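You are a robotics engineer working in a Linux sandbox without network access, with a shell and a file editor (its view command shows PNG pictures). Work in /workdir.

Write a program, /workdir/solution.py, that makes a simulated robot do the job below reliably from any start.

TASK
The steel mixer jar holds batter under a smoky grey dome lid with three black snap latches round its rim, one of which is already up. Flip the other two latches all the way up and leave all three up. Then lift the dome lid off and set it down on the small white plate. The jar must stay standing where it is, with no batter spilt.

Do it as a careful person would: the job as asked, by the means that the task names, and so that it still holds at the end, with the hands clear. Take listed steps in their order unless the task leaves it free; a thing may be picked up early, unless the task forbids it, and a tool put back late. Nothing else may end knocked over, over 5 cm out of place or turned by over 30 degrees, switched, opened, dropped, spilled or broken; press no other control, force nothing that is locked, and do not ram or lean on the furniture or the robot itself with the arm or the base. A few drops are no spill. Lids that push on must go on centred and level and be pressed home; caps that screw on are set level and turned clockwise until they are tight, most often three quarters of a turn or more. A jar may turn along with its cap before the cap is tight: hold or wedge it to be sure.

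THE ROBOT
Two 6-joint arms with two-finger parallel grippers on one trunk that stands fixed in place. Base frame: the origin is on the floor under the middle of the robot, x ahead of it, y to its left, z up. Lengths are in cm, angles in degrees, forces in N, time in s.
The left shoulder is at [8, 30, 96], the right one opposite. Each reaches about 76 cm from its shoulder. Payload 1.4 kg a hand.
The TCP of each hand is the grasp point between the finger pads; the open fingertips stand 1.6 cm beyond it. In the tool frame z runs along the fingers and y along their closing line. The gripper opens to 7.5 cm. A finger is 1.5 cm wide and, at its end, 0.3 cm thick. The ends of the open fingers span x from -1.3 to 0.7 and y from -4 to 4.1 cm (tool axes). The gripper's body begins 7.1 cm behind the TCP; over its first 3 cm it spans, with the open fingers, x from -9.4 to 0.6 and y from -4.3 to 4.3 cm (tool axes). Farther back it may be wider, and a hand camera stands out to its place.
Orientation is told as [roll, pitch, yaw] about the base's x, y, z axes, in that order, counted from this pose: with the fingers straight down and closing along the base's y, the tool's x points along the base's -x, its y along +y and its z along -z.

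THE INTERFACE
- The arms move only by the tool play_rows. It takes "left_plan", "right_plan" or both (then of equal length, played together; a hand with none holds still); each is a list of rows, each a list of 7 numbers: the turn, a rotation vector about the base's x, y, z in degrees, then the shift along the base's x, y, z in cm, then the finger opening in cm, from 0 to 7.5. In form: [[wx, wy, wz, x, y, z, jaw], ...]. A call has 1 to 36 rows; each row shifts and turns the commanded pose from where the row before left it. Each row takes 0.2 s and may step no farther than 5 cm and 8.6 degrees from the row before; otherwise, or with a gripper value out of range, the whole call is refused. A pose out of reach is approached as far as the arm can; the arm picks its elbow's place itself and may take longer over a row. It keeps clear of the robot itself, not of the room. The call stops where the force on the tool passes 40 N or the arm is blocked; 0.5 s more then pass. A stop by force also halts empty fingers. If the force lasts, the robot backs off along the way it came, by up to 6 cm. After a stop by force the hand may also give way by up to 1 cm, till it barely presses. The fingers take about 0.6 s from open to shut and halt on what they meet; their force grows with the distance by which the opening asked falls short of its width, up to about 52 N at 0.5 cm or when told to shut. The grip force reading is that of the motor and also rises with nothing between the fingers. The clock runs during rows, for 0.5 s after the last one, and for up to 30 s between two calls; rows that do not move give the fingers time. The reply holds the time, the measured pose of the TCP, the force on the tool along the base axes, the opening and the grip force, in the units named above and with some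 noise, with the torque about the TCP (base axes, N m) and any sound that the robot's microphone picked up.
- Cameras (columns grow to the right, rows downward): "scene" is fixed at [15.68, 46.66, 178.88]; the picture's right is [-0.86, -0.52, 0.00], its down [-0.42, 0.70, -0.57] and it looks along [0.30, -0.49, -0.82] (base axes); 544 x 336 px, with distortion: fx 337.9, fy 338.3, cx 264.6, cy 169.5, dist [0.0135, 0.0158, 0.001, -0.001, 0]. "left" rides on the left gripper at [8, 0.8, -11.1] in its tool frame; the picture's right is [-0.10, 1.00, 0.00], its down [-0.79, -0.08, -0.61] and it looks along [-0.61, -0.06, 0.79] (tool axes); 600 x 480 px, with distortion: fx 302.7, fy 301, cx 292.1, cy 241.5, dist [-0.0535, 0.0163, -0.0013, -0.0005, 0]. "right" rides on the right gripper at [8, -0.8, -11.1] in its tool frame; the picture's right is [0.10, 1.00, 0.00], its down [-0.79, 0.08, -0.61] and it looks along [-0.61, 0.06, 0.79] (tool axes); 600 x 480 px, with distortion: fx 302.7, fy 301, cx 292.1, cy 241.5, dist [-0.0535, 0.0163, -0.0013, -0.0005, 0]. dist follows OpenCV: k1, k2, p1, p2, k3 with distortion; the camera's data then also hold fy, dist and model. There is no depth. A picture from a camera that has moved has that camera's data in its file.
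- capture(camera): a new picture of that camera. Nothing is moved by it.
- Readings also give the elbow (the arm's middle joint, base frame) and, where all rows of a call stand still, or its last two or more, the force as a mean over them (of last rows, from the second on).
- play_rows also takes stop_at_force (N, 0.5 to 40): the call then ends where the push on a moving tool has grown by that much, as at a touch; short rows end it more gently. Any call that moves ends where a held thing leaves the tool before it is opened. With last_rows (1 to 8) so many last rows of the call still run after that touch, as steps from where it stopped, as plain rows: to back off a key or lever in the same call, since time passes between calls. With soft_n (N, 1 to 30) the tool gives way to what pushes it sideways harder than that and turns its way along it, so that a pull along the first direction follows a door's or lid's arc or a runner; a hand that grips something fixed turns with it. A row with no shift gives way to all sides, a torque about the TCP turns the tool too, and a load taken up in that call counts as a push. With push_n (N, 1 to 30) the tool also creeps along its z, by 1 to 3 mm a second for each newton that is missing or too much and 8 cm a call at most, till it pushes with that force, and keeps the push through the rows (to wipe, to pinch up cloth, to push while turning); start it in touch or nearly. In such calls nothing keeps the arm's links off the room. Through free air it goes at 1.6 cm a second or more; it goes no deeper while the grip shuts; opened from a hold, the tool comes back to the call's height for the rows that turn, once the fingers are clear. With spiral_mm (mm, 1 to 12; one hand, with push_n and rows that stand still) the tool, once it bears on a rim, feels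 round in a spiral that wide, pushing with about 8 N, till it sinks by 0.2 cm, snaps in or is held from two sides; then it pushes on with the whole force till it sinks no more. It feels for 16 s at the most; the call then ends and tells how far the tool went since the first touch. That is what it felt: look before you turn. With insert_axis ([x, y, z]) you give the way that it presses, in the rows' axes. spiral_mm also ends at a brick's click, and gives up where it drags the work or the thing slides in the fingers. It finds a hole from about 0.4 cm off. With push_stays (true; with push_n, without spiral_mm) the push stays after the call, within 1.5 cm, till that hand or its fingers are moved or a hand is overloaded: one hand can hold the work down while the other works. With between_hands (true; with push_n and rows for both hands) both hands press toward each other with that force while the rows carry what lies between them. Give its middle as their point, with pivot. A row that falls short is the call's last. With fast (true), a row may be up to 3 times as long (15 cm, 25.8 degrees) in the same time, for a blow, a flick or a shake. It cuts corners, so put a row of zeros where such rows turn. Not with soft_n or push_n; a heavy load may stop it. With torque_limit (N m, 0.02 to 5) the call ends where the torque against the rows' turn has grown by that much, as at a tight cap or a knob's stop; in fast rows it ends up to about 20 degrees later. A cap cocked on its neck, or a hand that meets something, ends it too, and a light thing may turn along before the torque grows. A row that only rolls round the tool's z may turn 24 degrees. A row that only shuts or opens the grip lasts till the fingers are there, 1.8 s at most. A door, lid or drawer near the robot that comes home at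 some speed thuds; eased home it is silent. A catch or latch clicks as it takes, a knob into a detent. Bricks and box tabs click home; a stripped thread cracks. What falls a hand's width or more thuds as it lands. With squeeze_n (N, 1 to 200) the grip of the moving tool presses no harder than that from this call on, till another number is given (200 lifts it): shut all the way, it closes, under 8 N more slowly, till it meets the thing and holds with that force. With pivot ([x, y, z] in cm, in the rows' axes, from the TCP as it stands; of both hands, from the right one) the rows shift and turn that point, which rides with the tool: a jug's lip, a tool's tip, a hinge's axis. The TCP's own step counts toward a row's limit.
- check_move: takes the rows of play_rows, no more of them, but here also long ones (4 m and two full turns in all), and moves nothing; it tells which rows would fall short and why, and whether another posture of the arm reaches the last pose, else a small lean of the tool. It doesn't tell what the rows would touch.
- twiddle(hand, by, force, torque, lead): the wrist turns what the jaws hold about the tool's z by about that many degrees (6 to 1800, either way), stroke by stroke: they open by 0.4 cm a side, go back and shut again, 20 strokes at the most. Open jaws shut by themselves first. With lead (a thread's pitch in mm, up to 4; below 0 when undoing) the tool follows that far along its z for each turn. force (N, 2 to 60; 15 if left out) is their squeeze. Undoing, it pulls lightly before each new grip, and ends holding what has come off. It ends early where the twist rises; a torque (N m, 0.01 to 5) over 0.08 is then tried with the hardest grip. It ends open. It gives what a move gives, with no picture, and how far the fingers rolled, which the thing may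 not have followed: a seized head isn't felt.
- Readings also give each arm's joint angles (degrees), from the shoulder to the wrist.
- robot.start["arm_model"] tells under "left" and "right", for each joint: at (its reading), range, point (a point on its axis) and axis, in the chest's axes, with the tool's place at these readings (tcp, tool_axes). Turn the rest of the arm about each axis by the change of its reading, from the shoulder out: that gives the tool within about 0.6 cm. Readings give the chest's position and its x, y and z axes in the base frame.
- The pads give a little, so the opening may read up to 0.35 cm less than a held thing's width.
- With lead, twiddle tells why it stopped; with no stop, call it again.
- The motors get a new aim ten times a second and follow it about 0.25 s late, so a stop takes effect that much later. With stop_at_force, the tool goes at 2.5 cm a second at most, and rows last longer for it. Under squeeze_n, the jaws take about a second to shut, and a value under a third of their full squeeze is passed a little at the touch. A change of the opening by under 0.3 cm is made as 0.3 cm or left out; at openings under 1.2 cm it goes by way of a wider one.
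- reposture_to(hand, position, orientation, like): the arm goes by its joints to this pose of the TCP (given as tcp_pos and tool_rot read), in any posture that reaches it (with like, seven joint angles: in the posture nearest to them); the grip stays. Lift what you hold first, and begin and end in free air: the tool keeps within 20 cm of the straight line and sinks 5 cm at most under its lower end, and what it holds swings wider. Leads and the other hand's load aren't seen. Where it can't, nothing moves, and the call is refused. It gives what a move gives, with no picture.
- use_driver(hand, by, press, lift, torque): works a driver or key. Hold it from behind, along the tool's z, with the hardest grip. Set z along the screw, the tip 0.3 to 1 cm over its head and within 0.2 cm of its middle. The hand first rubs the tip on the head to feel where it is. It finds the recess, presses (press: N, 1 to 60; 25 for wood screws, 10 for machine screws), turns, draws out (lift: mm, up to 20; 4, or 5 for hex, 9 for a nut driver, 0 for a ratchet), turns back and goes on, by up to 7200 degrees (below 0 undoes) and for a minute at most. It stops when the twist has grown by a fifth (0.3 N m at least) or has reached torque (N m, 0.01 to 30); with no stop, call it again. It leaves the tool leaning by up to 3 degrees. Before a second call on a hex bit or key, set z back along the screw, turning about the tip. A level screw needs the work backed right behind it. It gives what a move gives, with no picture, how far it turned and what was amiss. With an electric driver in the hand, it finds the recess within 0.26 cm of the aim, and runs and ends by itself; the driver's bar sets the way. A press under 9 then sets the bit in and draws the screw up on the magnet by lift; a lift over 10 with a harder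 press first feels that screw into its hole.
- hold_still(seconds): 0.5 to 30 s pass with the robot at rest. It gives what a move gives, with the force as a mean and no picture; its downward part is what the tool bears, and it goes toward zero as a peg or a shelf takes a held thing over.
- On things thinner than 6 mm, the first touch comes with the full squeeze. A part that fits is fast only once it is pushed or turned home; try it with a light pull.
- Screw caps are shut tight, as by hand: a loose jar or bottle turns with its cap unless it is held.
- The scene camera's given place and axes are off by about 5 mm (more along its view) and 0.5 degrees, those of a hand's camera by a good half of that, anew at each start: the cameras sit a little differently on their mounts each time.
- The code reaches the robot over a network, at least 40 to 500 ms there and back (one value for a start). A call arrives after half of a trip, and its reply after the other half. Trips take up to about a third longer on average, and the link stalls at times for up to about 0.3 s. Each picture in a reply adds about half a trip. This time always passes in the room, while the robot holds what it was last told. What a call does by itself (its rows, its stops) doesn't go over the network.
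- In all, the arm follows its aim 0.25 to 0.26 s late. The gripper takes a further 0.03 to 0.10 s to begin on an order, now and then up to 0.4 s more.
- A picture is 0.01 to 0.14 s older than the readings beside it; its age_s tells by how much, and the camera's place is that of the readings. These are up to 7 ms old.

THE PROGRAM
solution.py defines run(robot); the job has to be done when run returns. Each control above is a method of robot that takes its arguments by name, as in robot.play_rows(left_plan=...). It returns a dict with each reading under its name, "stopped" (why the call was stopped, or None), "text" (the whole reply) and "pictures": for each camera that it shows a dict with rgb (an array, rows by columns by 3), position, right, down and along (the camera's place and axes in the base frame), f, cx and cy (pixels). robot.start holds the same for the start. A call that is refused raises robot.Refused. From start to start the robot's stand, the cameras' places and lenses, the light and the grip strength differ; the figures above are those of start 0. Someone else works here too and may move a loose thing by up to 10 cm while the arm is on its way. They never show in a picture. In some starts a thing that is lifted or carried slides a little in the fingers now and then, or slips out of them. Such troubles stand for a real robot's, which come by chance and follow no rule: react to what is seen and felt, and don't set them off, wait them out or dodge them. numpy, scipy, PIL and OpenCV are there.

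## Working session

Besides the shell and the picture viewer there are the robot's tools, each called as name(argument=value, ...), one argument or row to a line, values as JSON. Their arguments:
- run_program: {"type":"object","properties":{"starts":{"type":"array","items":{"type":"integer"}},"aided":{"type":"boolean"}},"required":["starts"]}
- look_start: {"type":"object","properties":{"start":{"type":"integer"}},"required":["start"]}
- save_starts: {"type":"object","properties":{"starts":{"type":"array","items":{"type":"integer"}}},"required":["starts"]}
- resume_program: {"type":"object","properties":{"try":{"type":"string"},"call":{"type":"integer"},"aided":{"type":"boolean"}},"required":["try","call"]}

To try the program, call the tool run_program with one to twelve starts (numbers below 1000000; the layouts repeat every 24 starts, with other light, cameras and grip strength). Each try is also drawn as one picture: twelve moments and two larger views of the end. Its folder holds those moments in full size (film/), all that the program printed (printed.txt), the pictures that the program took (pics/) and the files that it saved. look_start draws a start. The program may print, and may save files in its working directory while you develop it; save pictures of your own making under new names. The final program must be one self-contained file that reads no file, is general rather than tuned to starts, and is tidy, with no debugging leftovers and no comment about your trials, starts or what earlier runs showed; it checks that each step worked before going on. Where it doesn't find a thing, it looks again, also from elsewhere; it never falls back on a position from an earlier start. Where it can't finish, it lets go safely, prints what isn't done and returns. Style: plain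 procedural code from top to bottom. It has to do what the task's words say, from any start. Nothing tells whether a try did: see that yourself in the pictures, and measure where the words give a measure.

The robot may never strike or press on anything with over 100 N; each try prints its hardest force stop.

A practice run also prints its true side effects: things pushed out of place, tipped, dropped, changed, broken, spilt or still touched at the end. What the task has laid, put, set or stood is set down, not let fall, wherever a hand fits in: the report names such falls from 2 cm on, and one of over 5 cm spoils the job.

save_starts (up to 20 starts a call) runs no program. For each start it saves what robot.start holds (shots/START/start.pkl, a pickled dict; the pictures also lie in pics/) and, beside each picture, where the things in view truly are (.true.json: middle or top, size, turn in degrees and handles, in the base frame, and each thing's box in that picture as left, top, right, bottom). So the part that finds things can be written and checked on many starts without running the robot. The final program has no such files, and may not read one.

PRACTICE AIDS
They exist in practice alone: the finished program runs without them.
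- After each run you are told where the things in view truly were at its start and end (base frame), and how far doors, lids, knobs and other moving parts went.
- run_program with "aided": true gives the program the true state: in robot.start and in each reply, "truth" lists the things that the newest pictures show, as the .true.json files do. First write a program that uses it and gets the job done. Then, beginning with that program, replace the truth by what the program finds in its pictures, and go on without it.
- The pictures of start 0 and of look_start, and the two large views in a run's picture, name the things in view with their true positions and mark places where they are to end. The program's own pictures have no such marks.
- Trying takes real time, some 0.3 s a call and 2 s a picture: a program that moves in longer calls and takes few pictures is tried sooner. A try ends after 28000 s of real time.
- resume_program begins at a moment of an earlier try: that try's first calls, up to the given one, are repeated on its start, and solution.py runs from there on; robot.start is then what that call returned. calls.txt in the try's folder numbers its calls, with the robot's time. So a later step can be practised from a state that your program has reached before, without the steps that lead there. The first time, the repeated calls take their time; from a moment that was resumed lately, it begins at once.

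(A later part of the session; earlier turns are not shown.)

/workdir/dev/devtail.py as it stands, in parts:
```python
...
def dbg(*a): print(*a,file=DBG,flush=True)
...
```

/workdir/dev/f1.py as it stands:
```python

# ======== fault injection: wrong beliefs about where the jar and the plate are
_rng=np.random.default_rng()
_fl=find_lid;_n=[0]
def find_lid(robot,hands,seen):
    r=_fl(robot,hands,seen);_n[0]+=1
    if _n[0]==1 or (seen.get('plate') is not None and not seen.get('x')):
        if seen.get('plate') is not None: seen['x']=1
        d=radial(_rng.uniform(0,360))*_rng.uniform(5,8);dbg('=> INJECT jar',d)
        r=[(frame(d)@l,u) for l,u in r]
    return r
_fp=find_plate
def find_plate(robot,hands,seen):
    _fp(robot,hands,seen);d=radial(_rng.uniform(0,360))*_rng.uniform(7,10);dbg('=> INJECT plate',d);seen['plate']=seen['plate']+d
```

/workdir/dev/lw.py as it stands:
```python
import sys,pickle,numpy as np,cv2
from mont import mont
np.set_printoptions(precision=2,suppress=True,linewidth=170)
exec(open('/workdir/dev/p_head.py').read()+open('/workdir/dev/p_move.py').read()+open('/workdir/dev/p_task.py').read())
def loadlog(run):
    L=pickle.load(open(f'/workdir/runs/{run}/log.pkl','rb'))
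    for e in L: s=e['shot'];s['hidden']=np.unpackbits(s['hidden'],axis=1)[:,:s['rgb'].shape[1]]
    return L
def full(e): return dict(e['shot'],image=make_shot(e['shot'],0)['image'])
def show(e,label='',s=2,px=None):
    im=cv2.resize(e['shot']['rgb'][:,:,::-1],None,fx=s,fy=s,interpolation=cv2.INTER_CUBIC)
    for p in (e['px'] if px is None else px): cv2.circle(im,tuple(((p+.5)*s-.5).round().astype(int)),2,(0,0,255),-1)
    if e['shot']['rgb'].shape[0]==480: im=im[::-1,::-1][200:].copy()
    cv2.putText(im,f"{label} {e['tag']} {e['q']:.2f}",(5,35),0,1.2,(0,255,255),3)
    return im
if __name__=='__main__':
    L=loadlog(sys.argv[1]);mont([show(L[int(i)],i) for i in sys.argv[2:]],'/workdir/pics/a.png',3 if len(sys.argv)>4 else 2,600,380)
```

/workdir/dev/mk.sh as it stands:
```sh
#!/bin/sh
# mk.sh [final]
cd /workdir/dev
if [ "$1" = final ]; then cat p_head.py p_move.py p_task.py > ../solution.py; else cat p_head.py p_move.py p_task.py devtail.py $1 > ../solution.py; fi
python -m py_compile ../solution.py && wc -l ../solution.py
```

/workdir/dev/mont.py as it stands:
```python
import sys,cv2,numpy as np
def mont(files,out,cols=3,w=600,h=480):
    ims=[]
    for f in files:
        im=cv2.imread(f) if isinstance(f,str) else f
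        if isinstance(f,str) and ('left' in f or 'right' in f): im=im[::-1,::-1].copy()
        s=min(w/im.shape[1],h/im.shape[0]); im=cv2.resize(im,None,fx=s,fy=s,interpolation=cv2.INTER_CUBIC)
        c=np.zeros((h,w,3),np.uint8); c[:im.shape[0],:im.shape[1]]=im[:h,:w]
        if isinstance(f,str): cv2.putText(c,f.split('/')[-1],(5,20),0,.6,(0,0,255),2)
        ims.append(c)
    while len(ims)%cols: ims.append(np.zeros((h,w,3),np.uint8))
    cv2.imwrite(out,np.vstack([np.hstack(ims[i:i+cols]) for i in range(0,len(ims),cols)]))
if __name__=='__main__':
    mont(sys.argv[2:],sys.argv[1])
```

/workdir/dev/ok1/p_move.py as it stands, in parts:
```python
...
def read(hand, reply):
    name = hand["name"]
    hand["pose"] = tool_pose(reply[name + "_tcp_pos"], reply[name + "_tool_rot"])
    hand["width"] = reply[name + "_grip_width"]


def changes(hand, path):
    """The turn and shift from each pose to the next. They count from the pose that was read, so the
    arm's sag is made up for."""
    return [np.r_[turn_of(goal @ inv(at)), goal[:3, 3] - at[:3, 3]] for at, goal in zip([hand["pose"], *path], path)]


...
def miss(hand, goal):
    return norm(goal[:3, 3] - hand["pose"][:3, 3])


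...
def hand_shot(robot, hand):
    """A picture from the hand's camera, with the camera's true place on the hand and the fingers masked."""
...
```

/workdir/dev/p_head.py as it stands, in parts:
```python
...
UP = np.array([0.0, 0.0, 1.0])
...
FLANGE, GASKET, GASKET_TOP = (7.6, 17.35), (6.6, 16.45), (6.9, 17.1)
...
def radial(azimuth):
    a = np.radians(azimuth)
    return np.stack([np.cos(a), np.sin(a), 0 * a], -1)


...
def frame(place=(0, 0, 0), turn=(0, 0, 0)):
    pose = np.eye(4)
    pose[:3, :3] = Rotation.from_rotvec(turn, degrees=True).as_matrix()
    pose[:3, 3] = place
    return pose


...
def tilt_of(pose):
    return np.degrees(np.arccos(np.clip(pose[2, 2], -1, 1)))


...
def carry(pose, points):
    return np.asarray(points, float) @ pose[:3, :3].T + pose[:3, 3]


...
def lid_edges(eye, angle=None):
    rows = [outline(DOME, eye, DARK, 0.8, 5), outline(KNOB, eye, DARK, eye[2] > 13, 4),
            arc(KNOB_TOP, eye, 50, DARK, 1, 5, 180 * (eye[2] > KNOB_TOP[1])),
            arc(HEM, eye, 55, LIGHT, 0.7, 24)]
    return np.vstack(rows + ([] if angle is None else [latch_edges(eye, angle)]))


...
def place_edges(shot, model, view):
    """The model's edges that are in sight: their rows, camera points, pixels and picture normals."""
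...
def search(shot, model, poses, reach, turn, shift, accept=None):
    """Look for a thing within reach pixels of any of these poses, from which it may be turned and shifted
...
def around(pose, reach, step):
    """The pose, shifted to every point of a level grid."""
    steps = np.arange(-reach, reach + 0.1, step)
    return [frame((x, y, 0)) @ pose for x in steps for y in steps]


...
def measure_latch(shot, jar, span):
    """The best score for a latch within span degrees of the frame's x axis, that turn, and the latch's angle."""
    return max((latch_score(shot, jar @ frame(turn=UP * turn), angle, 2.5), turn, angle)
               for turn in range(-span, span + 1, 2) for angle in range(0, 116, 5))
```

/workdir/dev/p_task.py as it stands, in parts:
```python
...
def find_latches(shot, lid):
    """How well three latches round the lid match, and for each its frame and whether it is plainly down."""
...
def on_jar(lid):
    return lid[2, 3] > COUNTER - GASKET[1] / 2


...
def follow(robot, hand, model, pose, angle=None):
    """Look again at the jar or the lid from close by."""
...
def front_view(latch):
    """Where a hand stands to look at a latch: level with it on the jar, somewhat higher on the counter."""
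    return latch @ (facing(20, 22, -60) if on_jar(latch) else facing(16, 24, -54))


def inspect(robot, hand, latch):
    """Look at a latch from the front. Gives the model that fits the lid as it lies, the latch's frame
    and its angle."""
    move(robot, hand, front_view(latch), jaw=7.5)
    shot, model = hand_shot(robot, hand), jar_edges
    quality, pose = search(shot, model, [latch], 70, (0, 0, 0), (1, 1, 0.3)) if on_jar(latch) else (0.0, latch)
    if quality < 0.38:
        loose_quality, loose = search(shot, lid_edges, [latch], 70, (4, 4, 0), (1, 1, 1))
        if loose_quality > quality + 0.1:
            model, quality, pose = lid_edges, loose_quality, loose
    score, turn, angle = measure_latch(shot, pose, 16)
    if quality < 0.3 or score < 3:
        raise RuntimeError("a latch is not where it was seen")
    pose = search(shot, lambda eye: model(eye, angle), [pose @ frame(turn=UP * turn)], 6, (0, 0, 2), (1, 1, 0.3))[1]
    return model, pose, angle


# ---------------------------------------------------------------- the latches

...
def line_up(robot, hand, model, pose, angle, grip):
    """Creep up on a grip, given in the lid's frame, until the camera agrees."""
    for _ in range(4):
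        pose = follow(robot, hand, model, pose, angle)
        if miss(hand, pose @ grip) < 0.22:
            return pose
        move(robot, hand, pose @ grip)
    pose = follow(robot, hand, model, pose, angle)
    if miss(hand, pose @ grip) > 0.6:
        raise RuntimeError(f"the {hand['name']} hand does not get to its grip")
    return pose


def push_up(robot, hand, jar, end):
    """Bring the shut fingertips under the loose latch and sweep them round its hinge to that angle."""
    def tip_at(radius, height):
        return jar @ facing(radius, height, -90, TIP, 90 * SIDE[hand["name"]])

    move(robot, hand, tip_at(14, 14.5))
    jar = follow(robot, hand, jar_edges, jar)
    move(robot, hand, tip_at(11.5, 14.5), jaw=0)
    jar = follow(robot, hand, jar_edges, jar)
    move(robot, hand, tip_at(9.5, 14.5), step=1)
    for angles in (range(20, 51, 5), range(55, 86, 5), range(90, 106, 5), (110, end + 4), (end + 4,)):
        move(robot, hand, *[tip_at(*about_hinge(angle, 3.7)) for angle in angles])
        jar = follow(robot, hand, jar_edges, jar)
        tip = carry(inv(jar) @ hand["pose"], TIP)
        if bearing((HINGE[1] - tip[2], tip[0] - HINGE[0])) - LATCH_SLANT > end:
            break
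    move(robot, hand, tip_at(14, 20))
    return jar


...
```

View /workdir/pics/a.png

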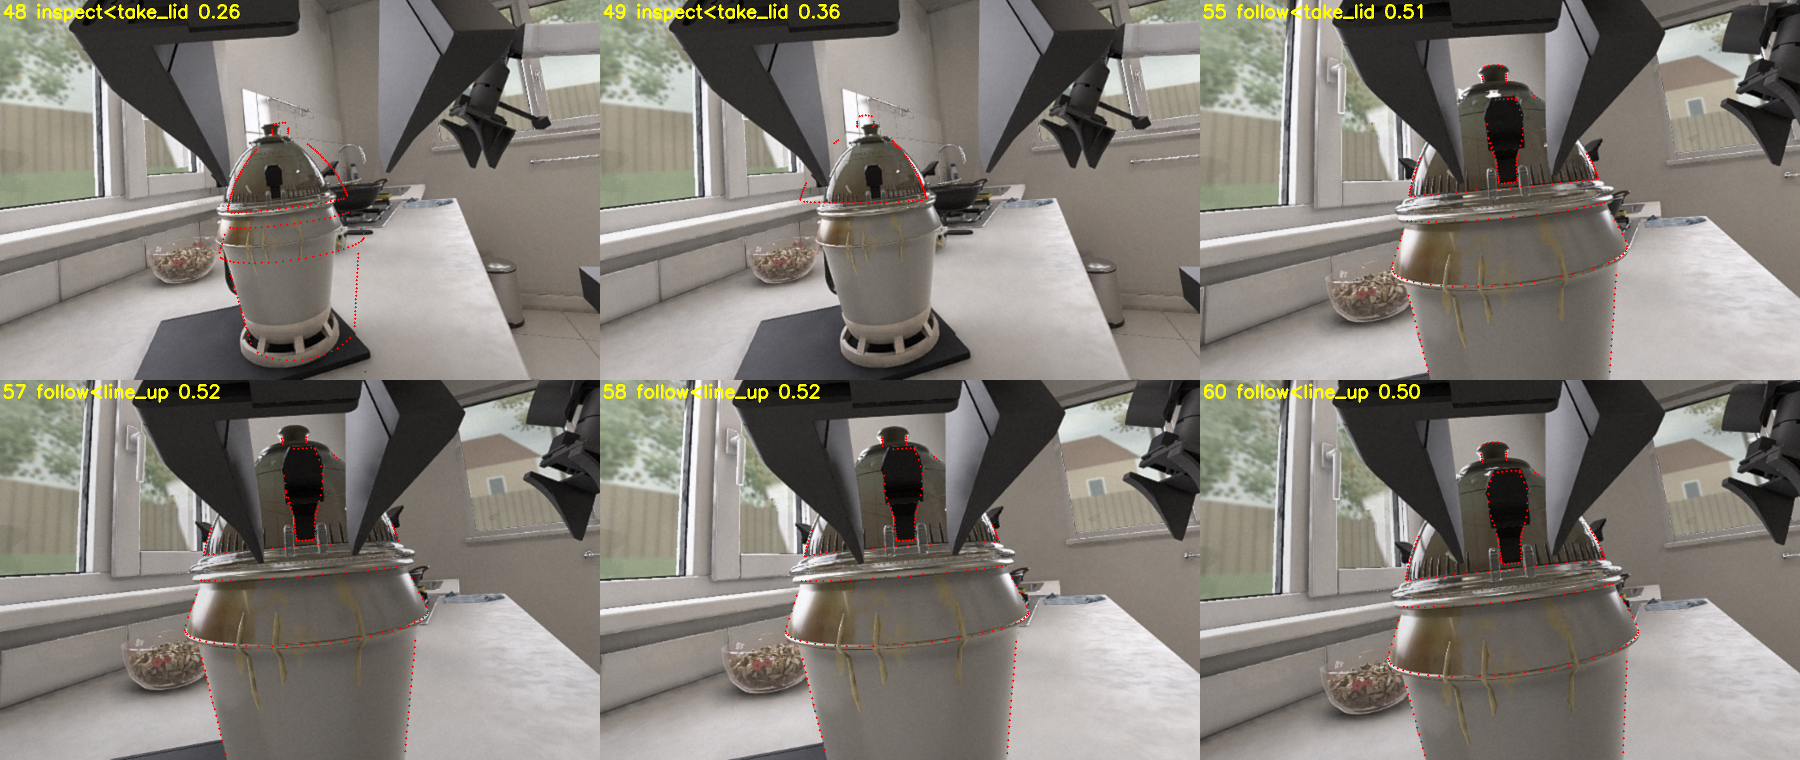

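```bash
cd /workdir/dev; python - <<'E'
t=open('p_task.py').read()
a=t.index('def inspect(');b=t.index('# ---------------------------------------------------------------- the latches')
t=t[:a]+'''def match_lid(shot, expected):
    """The model that fits the lid as it lies, seated on the jar or loose, and its pose near the expected one."""
    quality, pose = 0.0, expected
    for places in ([expected], around(expected, 10, 4)):
        if on_jar(expected) and quality < 0.42:
            found = search(shot, jar_edges, places, 70, (0, 0, 0), (1, 1, 0.3))
            quality, pose = found if found[0] > quality + 0.02 else (quality, pose)
    if quality < 0.38:
        loose_quality, loose = search(shot, lid_edges, [expected], 70, (4, 4, 0), (1, 1, 1))
        if loose_quality > max(quality + 0.1, 0.4):
            return lid_edges, loose
    if quality < 0.32:
        raise RuntimeError("the lid is not where it was seen")
    return jar_edges, pose


def inspect(robot, hand, latch):
    """Look at a latch from the front. Gives the model that fits the lid, the latch's frame and its angle."""
    for _ in range(3):
        move(robot, hand, front_view(latch), jaw=7.5)
        shot = hand_shot(robot, hand)
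        model, latch = match_lid(shot, latch)
        if miss(hand, front_view(latch)) < 4.5:
            break
    score, turn, angle = measure_latch(shot, latch, 16)
    if score < 3:
        raise RuntimeError("a latch is not where it was seen")
    latch = search(shot, lambda eye: model(eye, angle), [latch @ frame(turn=UP * turn)], 6, (0, 0, 2), (1, 1, 0.3))[1]
    return model, latch, angle


'''+t[b:]
a=t.index('    for _ in range(4):\n        pose = follow');b=t.index('def push_up')
t=t[:a]+'''    for tolerance in (0.22, 0.22, 0.22, 0.3, 0.35, 0.4, 0.5, 0.6):
        pose = follow(robot, hand, model, pose, angle)
        if miss(hand, pose @ grip) < tolerance:
            return pose
        move(robot, hand, pose @ grip)
    raise RuntimeError(f"the {hand['name']} hand does not get to its grip")


'''+t[b:]
open('p_task.py','w').write(t)
E
cat > f2.py <<'E'

# ======== fault injection: the fingers let go once, during the carry
_rng=np.random.default_rng();_move=move;_done=[0]
def move(robot,hand,*path,**k):
    if not _done[0] and sys._getframe(1).f_code.co_name=='set_down' and len(path)==2:
        _done[0]=1;part=PART
        ch=changes(hand,path)[1]*part
        mid=path[0].copy();mid[:3,:3]=(frame(turn=ch[:3])@mid)[:3,:3];mid[:3,3]+=ch[3:]
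        _move(robot,hand,path[0],mid,step=2,rest=0);dbg('=> INJECT drop',part)
        _move(robot,hand,jaw=3.5,rest=2);_move(robot,hand,jaw=0,rest=1)
        return _move(robot,hand,path[1],**k)
    return _move(robot,hand,*path,**k)
PART=_rng.uniform(0.45,1)
E
./mk.sh f2.py
```

```text
983 ../solution.py
```

run_program(
  starts=[3,10,23,2],
  aided=true,
)

```text
start 3: the program ran to its end; ended at 369 s after 143 calls; force stops 0; side effects: none; picture: runs/021_start3/film.png
truly, at the start (base frame, cm): back lid clamp middle [56.7, -5.9, 107.8], turned to -0.0 degrees (shut 0.0, open 115.0); right lid clamp middle [56.8, 8.0, 107.8], turned to -0.0 degrees (shut 0.0, open 115.0); mixer jar middle [62.4, 0.7, 99.4], turned -13.0 degrees; side plate middle [49.0, 27.0, 91.0], turned -90.0 degrees; right pot cupboard door middle [38.9, -32.4, 51.0], turned to 0.0 degrees (shut 0.0, open 108.0); potato stick middle [69.0, -37.5, 93.3], turned 58.0 degrees; potato stick middle [71.1, -40.5, 92.9], turned -2.0 degrees; potato stick middle [70.6, -42.3, 92.2], turned -17.0 degrees; left pot cupboard door middle [38.9, 12.4, 51.0], turned to 0.0 degrees (shut 0.0, open 108.0); scalloped glass bowl middle [72.0, -39.5, 92.6], turned -90.0 degrees; potato stick middle [71.7, -43.5, 92.5], turned -5.0 degrees; potato stick middle [74.1, -38.2, 92.3], turned -21.0 degrees
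truly, at the end (base frame, cm): back lid clamp middle [48.7, 17.6, 95.5], turned to 108.2 degrees (shut 0.0, open 115.0); right lid clamp middle [41.1, 30.5, 95.0], turned to 110.4 degrees (shut 0.0, open 115.0); mixer jar middle [62.3, 0.7, 99.4], turned -14.0 degrees; lid stopper middle [49.1, 26.7, 101.1], turned 18.0 degrees; dome lid middle [48.8, 26.4, 95.6], turned 18.0 degrees; side plate middle [49.0, 27.0, 91.0], turned -91.0 degrees; front lid clamp middle [56.4, 30.8, 94.7], turned to 107.4 degrees (shut 0.0, open 115.0); potato stick middle [69.0, -37.5, 93.3], turned 58.0 degrees; potato stick middle [71.1, -40.5, 92.9], turned -2.0 degrees; potato stick middle [70.6, -42.3, 92.2], turned -17.0 degrees; potato stick middle [71.9, -38.3, 92.3], turned -23.0 degrees; potato stick middle [71.9, -39.2, 92.1], turned -20.0 degrees; potato stick middle [71.3, -41.3, 91.9], turned -15.0 degrees; scalloped glass bowl middle [72.0, -39.5, 92.6], turned -90.0 degrees; potato stick middle [71.7, -43.5, 92.5], turned -5.0 degrees; potato stick middle [72.5, -40.5, 92.1], turned -19.0 degrees
truly, parts that move: back lid clamp turns from 0 (shut) to 115 (open) degrees: -0 at the start, -0 to 115 on the way, 108.2 at the end; right lid clamp turns from 0 (shut) to 115 (open) degrees: -0 at the start, -0 to 115 on the way, 110.4 at the end; right pot cupboard door turns from 0 (shut) to 108 (open) degrees: 0 at the start, 0 to 0 on the way, 0 at the end; left pot cupboard door turns from 0 (shut) to 108 (open) degrees: 0 at the start, 0 to 0 on the way, 0 at the end; front lid clamp turns from 0 (shut) to 115 (open) degrees: 114.8 at the start, 107.4 to 114.8 on the way, 107.4 at the end
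Setback: the lid has slipped from the fingers
Done: the three latches are up and the lid lies on the plate.

start 10: the program ran to its end; ended at 861 s after 223 calls; force stops 0; side effects: none; picture: runs/021_start10/film.png
truly, at the start (base frame, cm): back lid clamp middle [51.7, -10.9, 107.8], turned to -0.0 degrees (shut 0.0, open 115.0); right lid clamp middle [51.8, 3.0, 107.8], turned to -0.0 degrees (shut 0.0, open 115.0); mixer jar middle [57.4, -4.3, 99.4], turned -13.0 degrees; side plate middle [44.0, 22.0, 91.0], turned -90.0 degrees; potato stick middle [64.0, -42.5, 93.3], turned 58.0 degrees; potato stick middle [65.6, -47.3, 92.2], turned -17.0 degrees; potato stick middle [66.1, -45.5, 92.9], turned -2.0 degrees; purple spoon middle [69.9, 27.2, 90.7], turned -6.0 degrees; dome lid middle [56.0, -4.0, 111.7], turned -13.0 degrees; potato stick middle [66.7, -48.5, 92.5], turned -5.0 degrees; potato stick middle [66.9, -43.3, 92.3], turned -23.0 degrees; potato stick middle [66.9, -44.2, 92.1], turned -20.0 degrees; scalloped glass bowl middle [67.0, -44.5, 92.6], turned -90.0 degrees; potato stick middle [67.5, -45.5, 92.1], turned -19.0 degrees; lid stopper middle [56.3, -4.1, 117.1], turned -13.0 degrees
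truly, at the end (base frame, cm): back lid clamp middle [42.5, 4.7, 93.3], turned to 107.8 degrees (shut 0.0, open 115.0); right lid clamp middle [35.8, 17.9, 96.4], turned to 109.4 degrees (shut 0.0, open 115.0); mixer jar middle [57.3, -4.4, 99.4], turned -12.0 degrees; side plate middle [44.0, 22.0, 91.0], turned -90.0 degrees; lid stopper middle [43.4, 11.9, 101.3], turned 13.0 degrees; dome lid middle [43.3, 13.1, 96.0], turned 13.0 degrees; front lid clamp middle [51.2, 17.0, 96.5], turned to 106.7 degrees (shut 0.0, open 115.0); potato stick middle [64.0, -42.5, 93.3], turned 58.0 degrees; potato stick middle [66.1, -45.5, 92.9], turned -2.0 degrees; potato stick middle [66.9, -43.3, 92.3], turned -23.0 degrees; potato stick middle [67.6, -41.8, 92.0], turned -22.0 degrees; potato stick middle [66.9, -44.2, 92.1], turned -20.0 degrees; potato stick middle [65.6, -47.3, 92.2], turned -17.0 degrees; scalloped glass bowl middle [67.0, -44.5, 92.6], turned -90.0 degrees; potato stick middle [66.3, -46.3, 91.9], turned -15.0 degrees; potato stick middle [67.5, -45.5, 92.1], turned -19.0 degrees
truly, parts that move: back lid clamp turns from 0 (shut) to 115 (open) degrees: -0 at the start, -0 to 115 on the way, 107.8 at the end; right lid clamp turns from 0 (shut) to 115 (open) degrees: -0 at the start, -0 to 115 on the way, 109.4 at the end; front lid clamp turns from 0 (shut) to 115 (open) degrees: 114.8 at the start, 106.7 to 114.8 on the way, 106.7 at the end
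Setback: the lid has slipped from the fingers
Setback: the lid is nowhere to be seen
Setback: the lid is nowhere to be seen
Setback: the lid is nowhere to be seen
Not done: the lid is not seen to lie on the plate

start 23: the program ran to its end; ended at 356 s after 136 calls; force stops 0; side effects: none; picture: runs/021_start23/film.png
truly, at the start (base frame, cm): back lid clamp middle [51.7, -5.9, 107.8], turned to -0.0 degrees (shut 0.0, open 115.0); right lid clamp middle [51.8, 8.0, 107.8], turned to -0.0 degrees (shut 0.0, open 115.0); mixer jar middle [57.4, 0.7, 99.4], turned -13.0 degrees; side plate middle [44.0, 27.0, 91.0], turned -90.0 degrees; dome lid middle [56.0, 1.0, 111.7], turned -13.0 degrees; lid stopper middle [56.3, 0.9, 117.1], turned -13.0 degrees; potato stick middle [64.0, -37.5, 93.3], turned 58.0 degrees; purple spoon middle [69.9, 32.2, 90.7], turned -6.0 degrees; potato stick middle [65.6, -42.3, 92.2], turned -17.0 degrees; potato stick middle [66.1, -40.5, 92.9], turned -2.0 degrees; potato stick middle [66.7, -43.5, 92.5], turned -5.0 degrees; potato stick middle [66.3, -41.3, 91.9], turned -15.0 degrees; black board middle [62.0, 1.9, 90.4], turned -50.0 degrees; potato stick middle [66.9, -39.2, 92.1], turned -20.0 degrees; potato stick middle [66.9, -38.3, 92.3], turned -23.0 degrees; scalloped glass bowl middle [67.0, -39.5, 92.6], turned -90.0 degrees
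truly, at the end (base frame, cm): back lid clamp middle [46.5, 9.1, 93.4], turned to 102.5 degrees (shut 0.0, open 115.0); right lid clamp middle [40.6, 22.7, 96.8], turned to 107.9 degrees (shut 0.0, open 115.0); mixer jar middle [57.4, 0.8, 99.4], turned -14.0 degrees; side plate middle [44.2, 27.1, 91.0], turned -93.0 degrees; lid stopper middle [48.5, 16.6, 101.2], turned 11.0 degrees; dome lid middle [47.9, 17.6, 95.8], turned 11.0 degrees; front lid clamp middle [56.0, 21.3, 95.2], turned to 104.4 degrees (shut 0.0, open 115.0); potato stick middle [64.0, -37.5, 93.3], turned 58.0 degrees; potato stick middle [66.1, -40.5, 92.9], turned -2.0 degrees; potato stick middle [65.6, -42.3, 92.2], turned -17.0 degrees; potato stick middle [66.9, -38.3, 92.3], turned -23.0 degrees; potato stick middle [66.9, -39.2, 92.1], turned -20.0 degrees; potato stick middle [66.3, -41.3, 91.9], turned -15.0 degrees; scalloped glass bowl middle [67.0, -39.5, 92.6], turned -90.0 degrees; potato stick middle [67.6, -36.8, 92.0], turned -22.0 degrees; potato stick middle [66.7, -43.5, 92.5], turned -5.0 degrees
truly, parts that move: back lid clamp turns from 0 (shut) to 115 (open) degrees: -0 at the start, -0 to 115 on the way, 102.5 at the end; right lid clamp turns from 0 (shut) to 115 (open) degrees: -0 at the start, -0 to 115 on the way, 107.9 at the end; front lid clamp turns from 0 (shut) to 115 (open) degrees: 114.8 at the start, 104.4 to 114.8 on the way, 104.4 at the end
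Setback: the lid has slipped from the fingers
Setback: the lid is not where it was seen
Setback: the lid is not where it was seen
Setback: the lid is not where it was seen
Not done: the lid is not seen to lie on the plate

start 2: the program ran to its end; ended at 337 s after 206 calls; force stops 0; side effects: none; picture: runs/021_start2/film.png
truly, at the start (base frame, cm): back lid clamp middle [51.7, -5.9, 107.8], turned to -0.0 degrees (shut 0.0, open 115.0); right lid clamp middle [51.8, 8.0, 107.8], turned to -0.0 degrees (shut 0.0, open 115.0); mixer jar middle [57.4, 0.7, 99.4], turned -13.0 degrees; side plate middle [44.0, 27.0, 91.0], turned -90.0 degrees; dome lid middle [56.0, 1.0, 111.7], turned -13.0 degrees; lid stopper middle [56.3, 0.9, 117.1], turned -13.0 degrees; potato stick middle [64.0, -37.5, 93.3], turned 58.0 degrees; purple spoon middle [69.9, 32.2, 90.7], turned -6.0 degrees; potato stick middle [65.6, -42.3, 92.2], turned -17.0 degrees; potato stick middle [66.1, -40.5, 92.9], turned -2.0 degrees; black board middle [62.0, 1.9, 90.4], turned -50.0 degrees; potato stick middle [66.7, -43.5, 92.5], turned -5.0 degrees; potato stick middle [66.9, -39.2, 92.1], turned -20.0 degrees
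truly, at the end (base frame, cm): back lid clamp middle [45.8, 17.7, 94.6], turned to 90.7 degrees (shut 0.0, open 115.0); right lid clamp middle [36.9, 30.4, 94.5], turned to 106.1 degrees (shut 0.0, open 115.0); mixer jar middle [57.5, 0.4, 99.4], turned -14.0 degrees; lid stopper middle [45.0, 27.0, 101.1], turned 23.0 degrees; dome lid middle [45.1, 26.9, 95.6], turned 23.0 degrees; side plate middle [44.3, 27.0, 91.0], turned -93.0 degrees; front lid clamp middle [52.4, 32.1, 95.2], turned to 100.5 degrees (shut 0.0, open 115.0); potato stick middle [64.0, -37.5, 93.3], turned 58.0 degrees; potato stick middle [66.1, -40.5, 92.9], turned -2.0 degrees; potato stick middle [65.6, -42.3, 92.2], turned -17.0 degrees; potato stick middle [66.9, -38.3, 92.3], turned -23.0 degrees; potato stick middle [66.9, -39.2, 92.1], turned -20.0 degrees; potato stick middle [66.3, -41.3, 91.9], turned -15.0 degrees; scalloped glass bowl middle [67.0, -39.5, 92.6], turned -90.0 degrees; potato stick middle [67.6, -36.8, 92.0], turned -22.0 degrees; potato stick middle [66.7, -43.5, 92.5], turned -5.0 degrees
truly, parts that move: back lid clamp turns from 0 (shut) to 115 (open) degrees: -0 at the start, -0 to 115 on the way, 90.7 at the end; right lid clamp turns from 0 (shut) to 115 (open) degrees: -0 at the start, -0 to 115 on the way, 106.1 at the end; front lid clamp turns from 0 (shut) to 115 (open) degrees: 114.8 at the start, 100.5 to 114.8 on the way, 100.5 at the end
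Setback: the lid has slipped from the fingers
Setback: the left hand does not get to its grip
Done: the three latches are up and the lid lies on the plate.
```

```bash
cd /workdir/dev
cat > f3.py <<'E'

# ======== fault injection: the fingers let go once, soon after the lift
_rng=np.random.default_rng();_move=move;_done=[0];_z=[];H=_rng.uniform(1.5,4)
def move(robot,hand,*path,**k):
    f=sys._getframe(1).f_code.co_name
    if not _done[0] and f in('lift','set_down'):
        _z.append(hand['pose'][2,3])
        if _z[-1]-_z[0]>H or f=='set_down':
            _done[0]=1;dbg('=> INJECT drop',_z[-1]-_z[0])
            _move(robot,hand,jaw=3.0,rest=2);_move(robot,hand,jaw=0,rest=1)
    return _move(robot,hand,*path,**k)
E
./mk.sh f3.py; grep -E '^\[|=>' ../runs/021_start23/dbg.txt | grep -A14 INJECT | cut -c1-110;  grep -E '^\[|=>' ../runs/021_start10/dbg.txt | grep -A8 INJECT | cut -c1-110; grep -E 'capture' ../runs/021_start{10,23}/dbg.txt | grep -o 'dom[^|]*' | uniq | tail -3; grep -E 'capture' ../runs/021_start10/dbg.txt | grep -o 'dom[^|]*' | tail -1
```

```text
981 ../solution.py
=> INJECT drop 0.6907247549583451
[49] check_hold<sight_plate lifted_lid_edges q 0.04 at [ 44.29  27.04 103.43] az 155 tilt 0.6
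[50] check_hold<sight_plate lifted_lid_edges q 0.15 at [ 44.13  27.16 101.82] az 157 tilt 8.4
[51] search_counter<find_lid jar_edges q 0.31 at [ 77.11  47.75 110.45] az 0 tilt 0.2
=> find_latches (np.float64(-1.1), [(84, False), (-156, False), (-36, False)])
[52] search_counter<find_lid lid_edges q 0.39 at [ 36.79  -2.87 108.88] az 0 tilt 0.3
=> find_latches (np.float64(0.7), [(27, False), (147, False), (-93, False)])
[53] search_counter<find_lid lid_edges q 0.37 at [66.8  16.06 93.58] az 0 tilt 0.2
=> find_latches (np.float64(5.4), [(81, False), (-159, False), (-39, True)])
[54] search_counter<find_lid jar_edges q 0.3 at [ 56.12 -45.45 103.57] az -2 tilt 4.3
[55] search_counter<find_lid lid_edges q 0.32 at [ 63.94 -45.36 106.89] az -2 tilt 3.4
=> find_latches (np.float64(-0.7), [(1, False), (121, False), (-119, False)])
[56] search_counter<find_lid lid_edges q 0.32 at [ 71.74 -44.92  92.73] az 0 tilt 0.2
=> find_latches (np.float64(1.7), [(0, False), (120, False), (-120, False)])
[57] search_counter<find_lid jar_edges q 0.25 at [67.63 37.69 98.63] az 2 tilt 7.0
=> INJECT drop 0.7065989584819743
[52] check_hold<sight_plate lifted_lid_edges q 0.07 at [ 40.68  23.5  103.38] az 155 tilt 0.6
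[53] check_hold<sight_plate lifted_lid_edges q 0.19 at [ 41.86  25.14 104.62] az 165 tilt 5.2
[54] search_counter<find_lid jar_edges q 0.44 at [ 56.22  -3.57 108.62] az 0 tilt 0.4
=> find_latches (np.float64(1.1), [(24, True), (144, False), (-96, False)])
[55] search_counter<find_lid lid_edges q 0.4 at [ 56.06  -3.23 108.77] az 0 tilt 0.4
=> find_latches (np.float64(0.9), [(21, True), (141, False), (-99, False)])
[56] search_counter<find_lid lid_edges q 0.42 at [ 61.87 -13.06  93.7 ] az 0 tilt 0.4
=> find_latches (np.float64(6.7), [(24, True), (144, False), (-96, False)])
dom [55.9, 1.1, 111.7] -13.0 0
dom [55.9, 1.2, 114.1] -13.0 1
dom [47.9, 17.6, 95.8] 11.0 12
dom [43.3, 13.1, 96.0] 13.0 14
```

run_program(
  starts=[3,10,23],
  aided=true,
)

```text
start 3: the program ran to its end; ended at 277 s after 167 calls; force stops 0; side effects: none; picture: runs/022_start3/film.png
truly, at the start (base frame, cm): back lid clamp middle [56.7, -5.9, 107.8], turned to -0.0 degrees (shut 0.0, open 115.0); right lid clamp middle [56.8, 8.0, 107.8], turned to -0.0 degrees (shut 0.0, open 115.0); mixer jar middle [62.4, 0.7, 99.4], turned -13.0 degrees; side plate middle [49.0, 27.0, 91.0], turned -90.0 degrees; right pot cupboard door middle [38.9, -32.4, 51.0], turned to 0.0 degrees (shut 0.0, open 108.0); potato stick middle [69.0, -37.5, 93.3], turned 58.0 degrees; potato stick middle [71.1, -40.5, 92.9], turned -2.0 degrees; potato stick middle [70.6, -42.3, 92.2], turned -17.0 degrees; left pot cupboard door middle [38.9, 12.4, 51.0], turned to 0.0 degrees (shut 0.0, open 108.0); scalloped glass bowl middle [72.0, -39.5, 92.6], turned -90.0 degrees; potato stick middle [71.7, -43.5, 92.5], turned -5.0 degrees; potato stick middle [74.1, -38.2, 92.3], turned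 -21.0 degrees
truly, at the end (base frame, cm): back lid clamp middle [49.8, 18.0, 95.3], turned to 112.8 degrees (shut 0.0, open 115.0); right lid clamp middle [41.9, 30.6, 94.7], turned to 111.7 degrees (shut 0.0, open 115.0); mixer jar middle [62.4, 0.5, 99.4], turned -14.0 degrees; lid stopper middle [49.6, 26.9, 101.1], turned 20.0 degrees; dome lid middle [49.7, 26.7, 95.6], turned 20.0 degrees; side plate middle [49.0, 26.9, 91.0], turned -89.0 degrees; front lid clamp middle [57.1, 31.3, 95.4], turned to 110.8 degrees (shut 0.0, open 115.0); potato stick middle [69.0, -37.5, 93.3], turned 58.0 degrees; potato stick middle [71.1, -40.5, 92.9], turned -2.0 degrees; potato stick middle [70.6, -42.3, 92.2], turned -17.0 degrees; potato stick middle [71.9, -38.3, 92.3], turned -23.0 degrees; potato stick middle [71.9, -39.2, 92.1], turned -20.0 degrees; potato stick middle [71.3, -41.3, 91.9], turned -15.0 degrees; scalloped glass bowl middle [72.0, -39.5, 92.6], turned -90.0 degrees; potato stick middle [71.7, -43.5, 92.5], turned -5.0 degrees; potato stick middle [72.5, -40.5, 92.1], turned -19.0 degrees
truly, parts that move: back lid clamp turns from 0 (shut) to 115 (open) degrees: -0 at the start, -0 to 115 on the way, 112.8 at the end; right lid clamp turns from 0 (shut) to 115 (open) degrees: -0 at the start, -0 to 115 on the way, 111.7 at the end; right pot cupboard door turns from 0 (shut) to 108 (open) degrees: 0 at the start, 0 to 0 on the way, 0 at the end; left pot cupboard door turns from 0 (shut) to 108 (open) degrees: 0 at the start, 0 to 0 on the way, 0 at the end; front lid clamp turns from 0 (shut) to 115 (open) degrees: 114.8 at the start, 110.8 to 114.8 on the way, 110.8 at the end
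Setback: the lid has slipped from the fingers
Done: the three latches are up and the lid lies on the plate.

start 10: the program ran to its end; ended at 230 s after 167 calls; force stops 0; side effects: none; picture: runs/022_start10/film.png
truly, at the start (base frame, cm): back lid clamp middle [51.7, -10.9, 107.8], turned to -0.0 degrees (shut 0.0, open 115.0); right lid clamp middle [51.8, 3.0, 107.8], turned to -0.0 degrees (shut 0.0, open 115.0); mixer jar middle [57.4, -4.3, 99.4], turned -13.0 degrees; side plate middle [44.0, 22.0, 91.0], turned -90.0 degrees; potato stick middle [64.0, -42.5, 93.3], turned 58.0 degrees; potato stick middle [65.6, -47.3, 92.2], turned -17.0 degrees; potato stick middle [66.1, -45.5, 92.9], turned -2.0 degrees; purple spoon middle [69.9, 27.2, 90.7], turned -6.0 degrees; dome lid middle [56.0, -4.0, 111.7], turned -13.0 degrees; potato stick middle [66.7, -48.5, 92.5], turned -5.0 degrees; potato stick middle [66.9, -43.3, 92.3], turned -23.0 degrees; potato stick middle [66.9, -44.2, 92.1], turned -20.0 degrees; scalloped glass bowl middle [67.0, -44.5, 92.6], turned -90.0 degrees; potato stick middle [67.5, -45.5, 92.1], turned -19.0 degrees; lid stopper middle [56.3, -4.1, 117.1], turned -13.0 degrees
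truly, at the end (base frame, cm): back lid clamp middle [45.1, 13.1, 95.3], turned to 112.4 degrees (shut 0.0, open 115.0); right lid clamp middle [36.7, 25.4, 94.7], turned to 110.6 degrees (shut 0.0, open 115.0); mixer jar middle [57.2, -4.3, 99.4], turned -12.0 degrees; lid stopper middle [44.6, 22.0, 101.1], turned 22.0 degrees; dome lid middle [44.6, 21.8, 95.6], turned 22.0 degrees; side plate middle [44.0, 22.0, 91.0], turned -90.0 degrees; front lid clamp middle [51.8, 26.7, 95.4], turned to 112.5 degrees (shut 0.0, open 115.0); potato stick middle [64.0, -42.5, 93.3], turned 58.0 degrees; potato stick middle [66.1, -45.5, 92.9], turned -2.0 degrees; potato stick middle [66.9, -43.3, 92.3], turned -23.0 degrees; potato stick middle [66.9, -44.2, 92.1], turned -20.0 degrees; potato stick middle [65.6, -47.3, 92.2], turned -17.0 degrees; potato stick middle [67.6, -41.8, 92.0], turned -22.0 degrees; scalloped glass bowl middle [67.0, -44.5, 92.6], turned -90.0 degrees; potato stick middle [66.3, -46.3, 91.9], turned -15.0 degrees; potato stick middle [67.5, -45.5, 92.1], turned -19.0 degrees
truly, parts that move: back lid clamp turns from 0 (shut) to 115 (open) degrees: -0 at the start, -0 to 115 on the way, 112.4 at the end; right lid clamp turns from 0 (shut) to 115 (open) degrees: -0 at the start, -0 to 115 on the way, 110.6 at the end; front lid clamp turns from 0 (shut) to 115 (open) degrees: 114.8 at the start, 112.5 to 114.8 on the way, 112.5 at the end
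Setback: the lid has slipped from the fingers
Done: the three latches are up and the lid lies on the plate.

start 23: the program ran to its end; ended at 256 s after 155 calls; force stops 0; side effects: none; picture: runs/022_start23/film.png
truly, at the start (base frame, cm): back lid clamp middle [51.7, -5.9, 107.8], turned to -0.0 degrees (shut 0.0, open 115.0); right lid clamp middle [51.8, 8.0, 107.8], turned to -0.0 degrees (shut 0.0, open 115.0); mixer jar middle [57.4, 0.7, 99.4], turned -13.0 degrees; side plate middle [44.0, 27.0, 91.0], turned -90.0 degrees; dome lid middle [56.0, 1.0, 111.7], turned -13.0 degrees; lid stopper middle [56.3, 0.9, 117.1], turned -13.0 degrees; potato stick middle [64.0, -37.5, 93.3], turned 58.0 degrees; purple spoon middle [69.9, 32.2, 90.7], turned -6.0 degrees; potato stick middle [65.6, -42.3, 92.2], turned -17.0 degrees; potato stick middle [66.1, -40.5, 92.9], turned -2.0 degrees; potato stick middle [66.7, -43.5, 92.5], turned -5.0 degrees; potato stick middle [66.3, -41.3, 91.9], turned -15.0 degrees; black board middle [62.0, 1.9, 90.4], turned -50.0 degrees; potato stick middle [66.9, -39.2, 92.1], turned -20.0 degrees; potato stick middle [66.9, -38.3, 92.3], turned -23.0 degrees; scalloped glass bowl middle [67.0, -39.5, 92.6], turned -90.0 degrees
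truly, at the end (base frame, cm): back lid clamp middle [45.4, 18.1, 95.2], turned to 112.1 degrees (shut 0.0, open 115.0); right lid clamp middle [36.9, 30.4, 94.5], turned to 108.8 degrees (shut 0.0, open 115.0); mixer jar middle [57.4, 0.8, 99.4], turned -14.0 degrees; lid stopper middle [44.8, 27.0, 101.1], turned 23.0 degrees; dome lid middle [44.9, 26.8, 95.6], turned 23.0 degrees; side plate middle [44.1, 26.9, 91.0], turned -89.0 degrees; front lid clamp middle [52.1, 31.8, 95.5], turned to 111.2 degrees (shut 0.0, open 115.0); potato stick middle [64.0, -37.5, 93.3], turned 58.0 degrees; potato stick middle [66.1, -40.5, 92.9], turned -2.0 degrees; potato stick middle [65.6, -42.3, 92.2], turned -17.0 degrees; potato stick middle [66.9, -38.3, 92.3], turned -23.0 degrees; potato stick middle [66.9, -39.2, 92.1], turned -20.0 degrees; potato stick middle [66.3, -41.3, 91.9], turned -15.0 degrees; scalloped glass bowl middle [67.0, -39.5, 92.6], turned -90.0 degrees; potato stick middle [67.6, -36.8, 92.0], turned -22.0 degrees; potato stick middle [66.7, -43.5, 92.5], turned -5.0 degrees
truly, parts that move: back lid clamp turns from 0 (shut) to 115 (open) degrees: -0 at the start, -0 to 115 on the way, 112.1 at the end; right lid clamp turns from 0 (shut) to 115 (open) degrees: -0 at the start, -0 to 115 on the way, 108.8 at the end; front lid clamp turns from 0 (shut) to 115 (open) degrees: 114.8 at the start, 111.2 to 114.8 on the way, 111.2 at the end
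Setback: the lid has slipped from the fingers
Done: the three latches are up and the lid lies on the plate.
```

```bash
cd /workdir/dev; cat > e20.py <<'E'
from lw import *
import time
run=sys.argv[1];L=loadlog(run);seen=set();n=0
T=np.array(L[-1]['truth']['dome lid']['centre'])
def tilts(p,a): 
    m=frame(UP*18.9);return [p]+[p@m@frame(turn=radial(az)*a)@inv(m) for az in range(0,360,60)]
for i,e in enumerate(L):
    if i<48 or id(e['shot']['rgb']) in seen or not (e['tag'].endswith('<find_lid') or e['tag'].startswith('match')): continue
    seen.add(id(e['shot']['rgb']));s=full(e);n+=1
    if n>(11 if '10' in run else 99): break
    o=[]
    if e['tag'].startswith('match'):
        for P,tu in (([e['exp']],4),([e['exp']],10),(tilts(e['exp'],12),6)):
            q,p=search(s,lid_edges,P,70,(tu,tu,0),(1,1,1));o.append(f'{q:.2f} {carry(p,UP*20.9).round()} t{tilt_of(p):.0f} {measure_latch(s,p,16)[0]:.0f}')
    else:
        step, reach = (8, 24) if s["slack"][0] < 1 else (5, 50)
        places = [frame((x, y, 90+1-GASKET[1])) for x in range(35, 76, step) for y in range(-40, 41, step)]
        for tu in (0,10):
            q,p=search(s,lid_edges,places,reach,(tu,tu,0),(6,6,.7));d=norm((carry(p,UP*20.9)-T)[:2])
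            o.append(f'{q:.2f} d{d:.0f} t{tilt_of(p):.0f} l{find_latches(s,p)[0]:.0f}')
        near=[x for x in places if norm(x[:2,3]-T[:2])<16]
        q,p=search(s,lid_edges,near,reach,(10,10,0),(6,6,.7));d=norm((carry(p,UP*20.9)-T)[:2])
        o.append(f'{q:.2f} d{d:.0f} t{tilt_of(p):.0f} l{find_latches(s,p)[0]:.0f}')
    print(i,e['tag'][:5],'S' if s['slack'][0]<1 else 'LR'[int(s['pose'][1,3]<0)],' | '.join(o))
    if e['tag'].startswith('match'): break
E
export OMP_NUM_THREADS=1; python e20.py 021_start10 > /tmp/a0 & python e20.py 021_start23 > /tmp/a1; wait; cat /tmp/a0 /tmp/a1
```

```text
54 searc S 0.43 d32 t0 l6 | 0.50 d30 t11 l5 | 0.35 d11 t4 l2
57 searc L 0.40 d32 t4 l3 | 0.41 d32 t9 l4 | 0.42 d2 t11 l6
60 searc R 0.45 d3 t2 l5 | 0.60 d3 t15 l13 | 0.60 d3 t15 l13
63 searc S 0.42 d32 t0 l6 | 0.50 d32 t6 l-1 | 0.57 d2 t15 l33
66 searc L 0.34 d2 t3 l4 | 0.34 d6 t7 l2 | 0.34 d6 t7 l2
69 searc S 0.43 d32 t0 l6 | 0.49 d31 t11 l1 | 0.36 d15 t4 l-4
72 searc R 0.29 d25 t1 l2 | 0.31 d24 t5 l2 | 0.26 d13 t2 l-3
75 searc S 0.42 d32 t0 l6 | 0.51 d32 t6 l-0 | 0.51 d2 t14 l16
78 searc L 0.35 d21 t1 l-3 | 0.38 d48 t11 l5 | 0.41 d2 t3 l2
81 searc S 0.43 d32 t0 l6 | 0.49 d31 t11 l2 | 0.35 d15 t7 l-5
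84 searc R 0.48 d3 t3 l9 | 0.60 d2 t14 l15 | 0.61 d2 t14 l15
51 searc S 0.38 d18 t0 l6 | 0.40 d20 t14 l3 | 0.45 d3 t10 l17
54 searc L 0.33 d58 t1 l5 | 0.54 d24 t16 l4 | 0.53 d14 t11 l4
57 searc R 0.49 d4 t4 l11 | 0.62 d4 t10 l13 | 0.62 d4 t10 l13
60 match L 0.38 [51. 15. 98.] t7 5 | 0.38 [51. 15. 98.] t7 5 | 0.50 [52. 15. 97.] t9 5
```

```bash
cd /workdir/dev; cat > e21.py <<'E'
from lw import *
L=loadlog('021_start23');e=L[60];s=full(e);m=frame(UP*18.9)
P=[e['exp']]+[e['exp']@m@frame(turn=radial(az)*12)@inv(m) for az in range(0,360,60)]
ims=[]
for PP in (P,[x for p in P for x in around(p,4,4)]):
    q,p=search(s,lid_edges,PP,70,(6,6,0),(1.5,1.5,1));print(q,carry(p,UP*20.9),tilt_of(p),measure_latch(s,p,16),carry(e['exp'],UP*20.9))
    ims.append(show(e,f'{q:.2f}',px=place_edges(s,lid_edges,inv(s['pose'])@p)[2]))
ims.append(show(L[57]))
mont(ims,'/workdir/pics/a.png',3,600,380)
E
python e21.py
```

```text
0.5008173943269018 [51.85 15.47 96.56] 9.324725424766221 (np.float64(5.766565215146142), 14, 115) [49.86 13.82 94.66]
0.5008173943269018 [51.85 15.47 96.56] 9.324725424766221 (np.float64(5.766565215146142), 14, 115) [49.86 13.82 94.66]
```

View /workdir/pics/a.png

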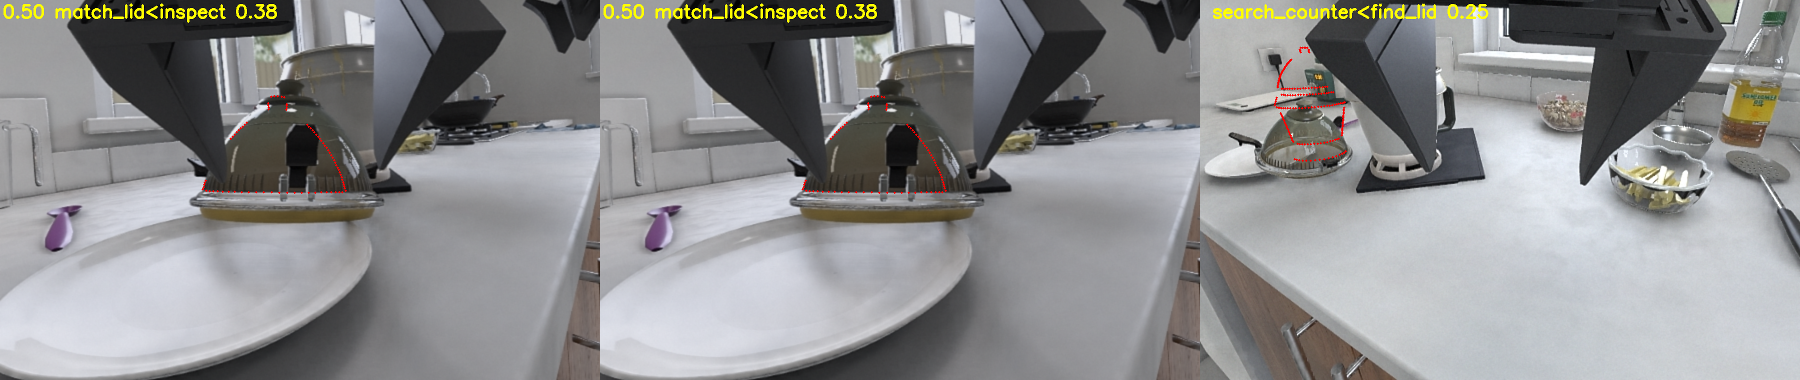

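```bash
cd /workdir/dev; cat > e21.py <<'E'
from lw import *
L=loadlog('021_start23');e=L[60];s=full(e);m=frame(UP*18.9)
P=[e['exp']]+[e['exp']@m@frame(turn=radial(az)*12)@inv(m) for az in range(0,360,60)]
R=[]
for p in P:
    for d in ((-2,2,1),(-3,3,1),(-1,3,1)):
        q,x=search(s,lid_edges,[frame(d)@p],70,(6,6,0),(1.5,1.5,1));R.append((q,x))
R.sort(key=lambda r:-r[0]);ims=[];got=[]
for q,p in R:
    c=carry(p,UP*20.9)
    if all(norm(c-g)>.7 for g in got):
        got.append(c);print(round(q,2),c,round(tilt_of(p)),measure_latch(s,p,16))
        ims.append(show(e,f'{q:.2f}',px=place_edges(s,lid_edges,inv(s['pose'])@p)[2]))
mont(ims[:3],'/workdir/pics/a.png',3,600,380)
E
python e21.py | head -5
```

```text
0.48 [47.42 17.45 97.14] 9 (np.float64(9.82359925480366), 4, 110)
0.47 [50.01 16.33 96.65] 10 (np.float64(5.404158418448699), 12, 115)
0.46 [48.55 16.95 96.79] 11 (np.float64(9.818722835355572), 6, 110)
0.46 [48.02 16.81 97.25] 7 (np.float64(7.728186855704761), 2, 115)
0.38 [46.08 18.52 96.6 ] 5 (np.float64(-1.4648546705577261), 4, 110)
```

```bash
cd /workdir/dev; cat > e21.py <<'E'
from lw import *
import time
m=frame(UP*18.9)
for run in ('021_start23','021_start2','022_start3','022_start10','022_start23'):
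  L=loadlog(run);last=None;n=0
  for i,e in enumerate(L):
    if i>48 and e['tag'].startswith('match') and e['shot']['rgb'] is not last and n<2:
      last=e['shot']['rgb'];s=full(e);n+=1;x=e['exp'];o=''
      P=[frame(d*x[:3,0])@x@m@frame(turn=t)@frame(turn=UP*az)@inv(m) for d in (-3,0,3) for az in (-8,0,8) for t in [(0,0,0),(10,0,0),(-10,0,0),(0,10,0),(0,-10,0)]]
      for mod in (lambda eye:lid_edges(eye,115),lifted_lid_edges):
        t=time.time();q,p=search(s,mod,P,70,(6,6,6),(1.5,1.5,1));o+=f' | {q:.2f} {carry(p,UP*20.9).round(1)} t{tilt_of(p):.0f} {measure_latch(s,p,6)[0]:.0f} {time.time()-t:.0f}s'
      print(run,i,f"{e['q']:.2f}",e['truth']['dome lid']['centre'],e['truth']['dome lid']['tilt'],o)
E
python e21.py
```

```text
021_start23 60 0.38 [47.9, 17.6, 95.8] 12  | 0.47 [48.1 16.7 97.3] t7 10 3s | 0.52 [47.4 17.5 97.1] t10 10 4s
021_start23 70 0.38 [47.9, 17.6, 95.8] 12  | 0.47 [48.2 16.7 97.3] t7 11 3s | 0.53 [47.4 17.5 97.2] t10 11 4s
021_start2 64 0.44 [48.0, 16.0, 95.7] 11  | 0.42 [47.5 15.6 95.4] t10 9 3s | 0.48 [47.6 15.6 95.4] t10 9 4s
021_start2 86 0.45 [48.4, 15.8, 95.7] 11  | 0.43 [48.2 14.8 95.2] t10 8 3s | 0.48 [47.9 15.4 95.4] t10 9 4s
022_start3 56 0.51 [61.0, 0.9, 111.7] 0  | 0.55 [ 61.6   0.3 112.9] t2 12 3s | 0.42 [ 61.6   0.2 112.9] t2 12 4s
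022_start10 60 0.49 [55.8, -4.0, 111.7] 0  | 0.50 [ 56.5  -7.3 111.9] t2 10 3s | 0.41 [ 56.7  -7.5 112. ] t2 10 4s
022_start23 52 0.45 [56.0, 1.1, 111.7] 0  | 0.52 [ 56.8  -1.7 113.1] t2 10 3s | 0.41 [ 56.8  -1.8 113.1] t2 10 4s
```

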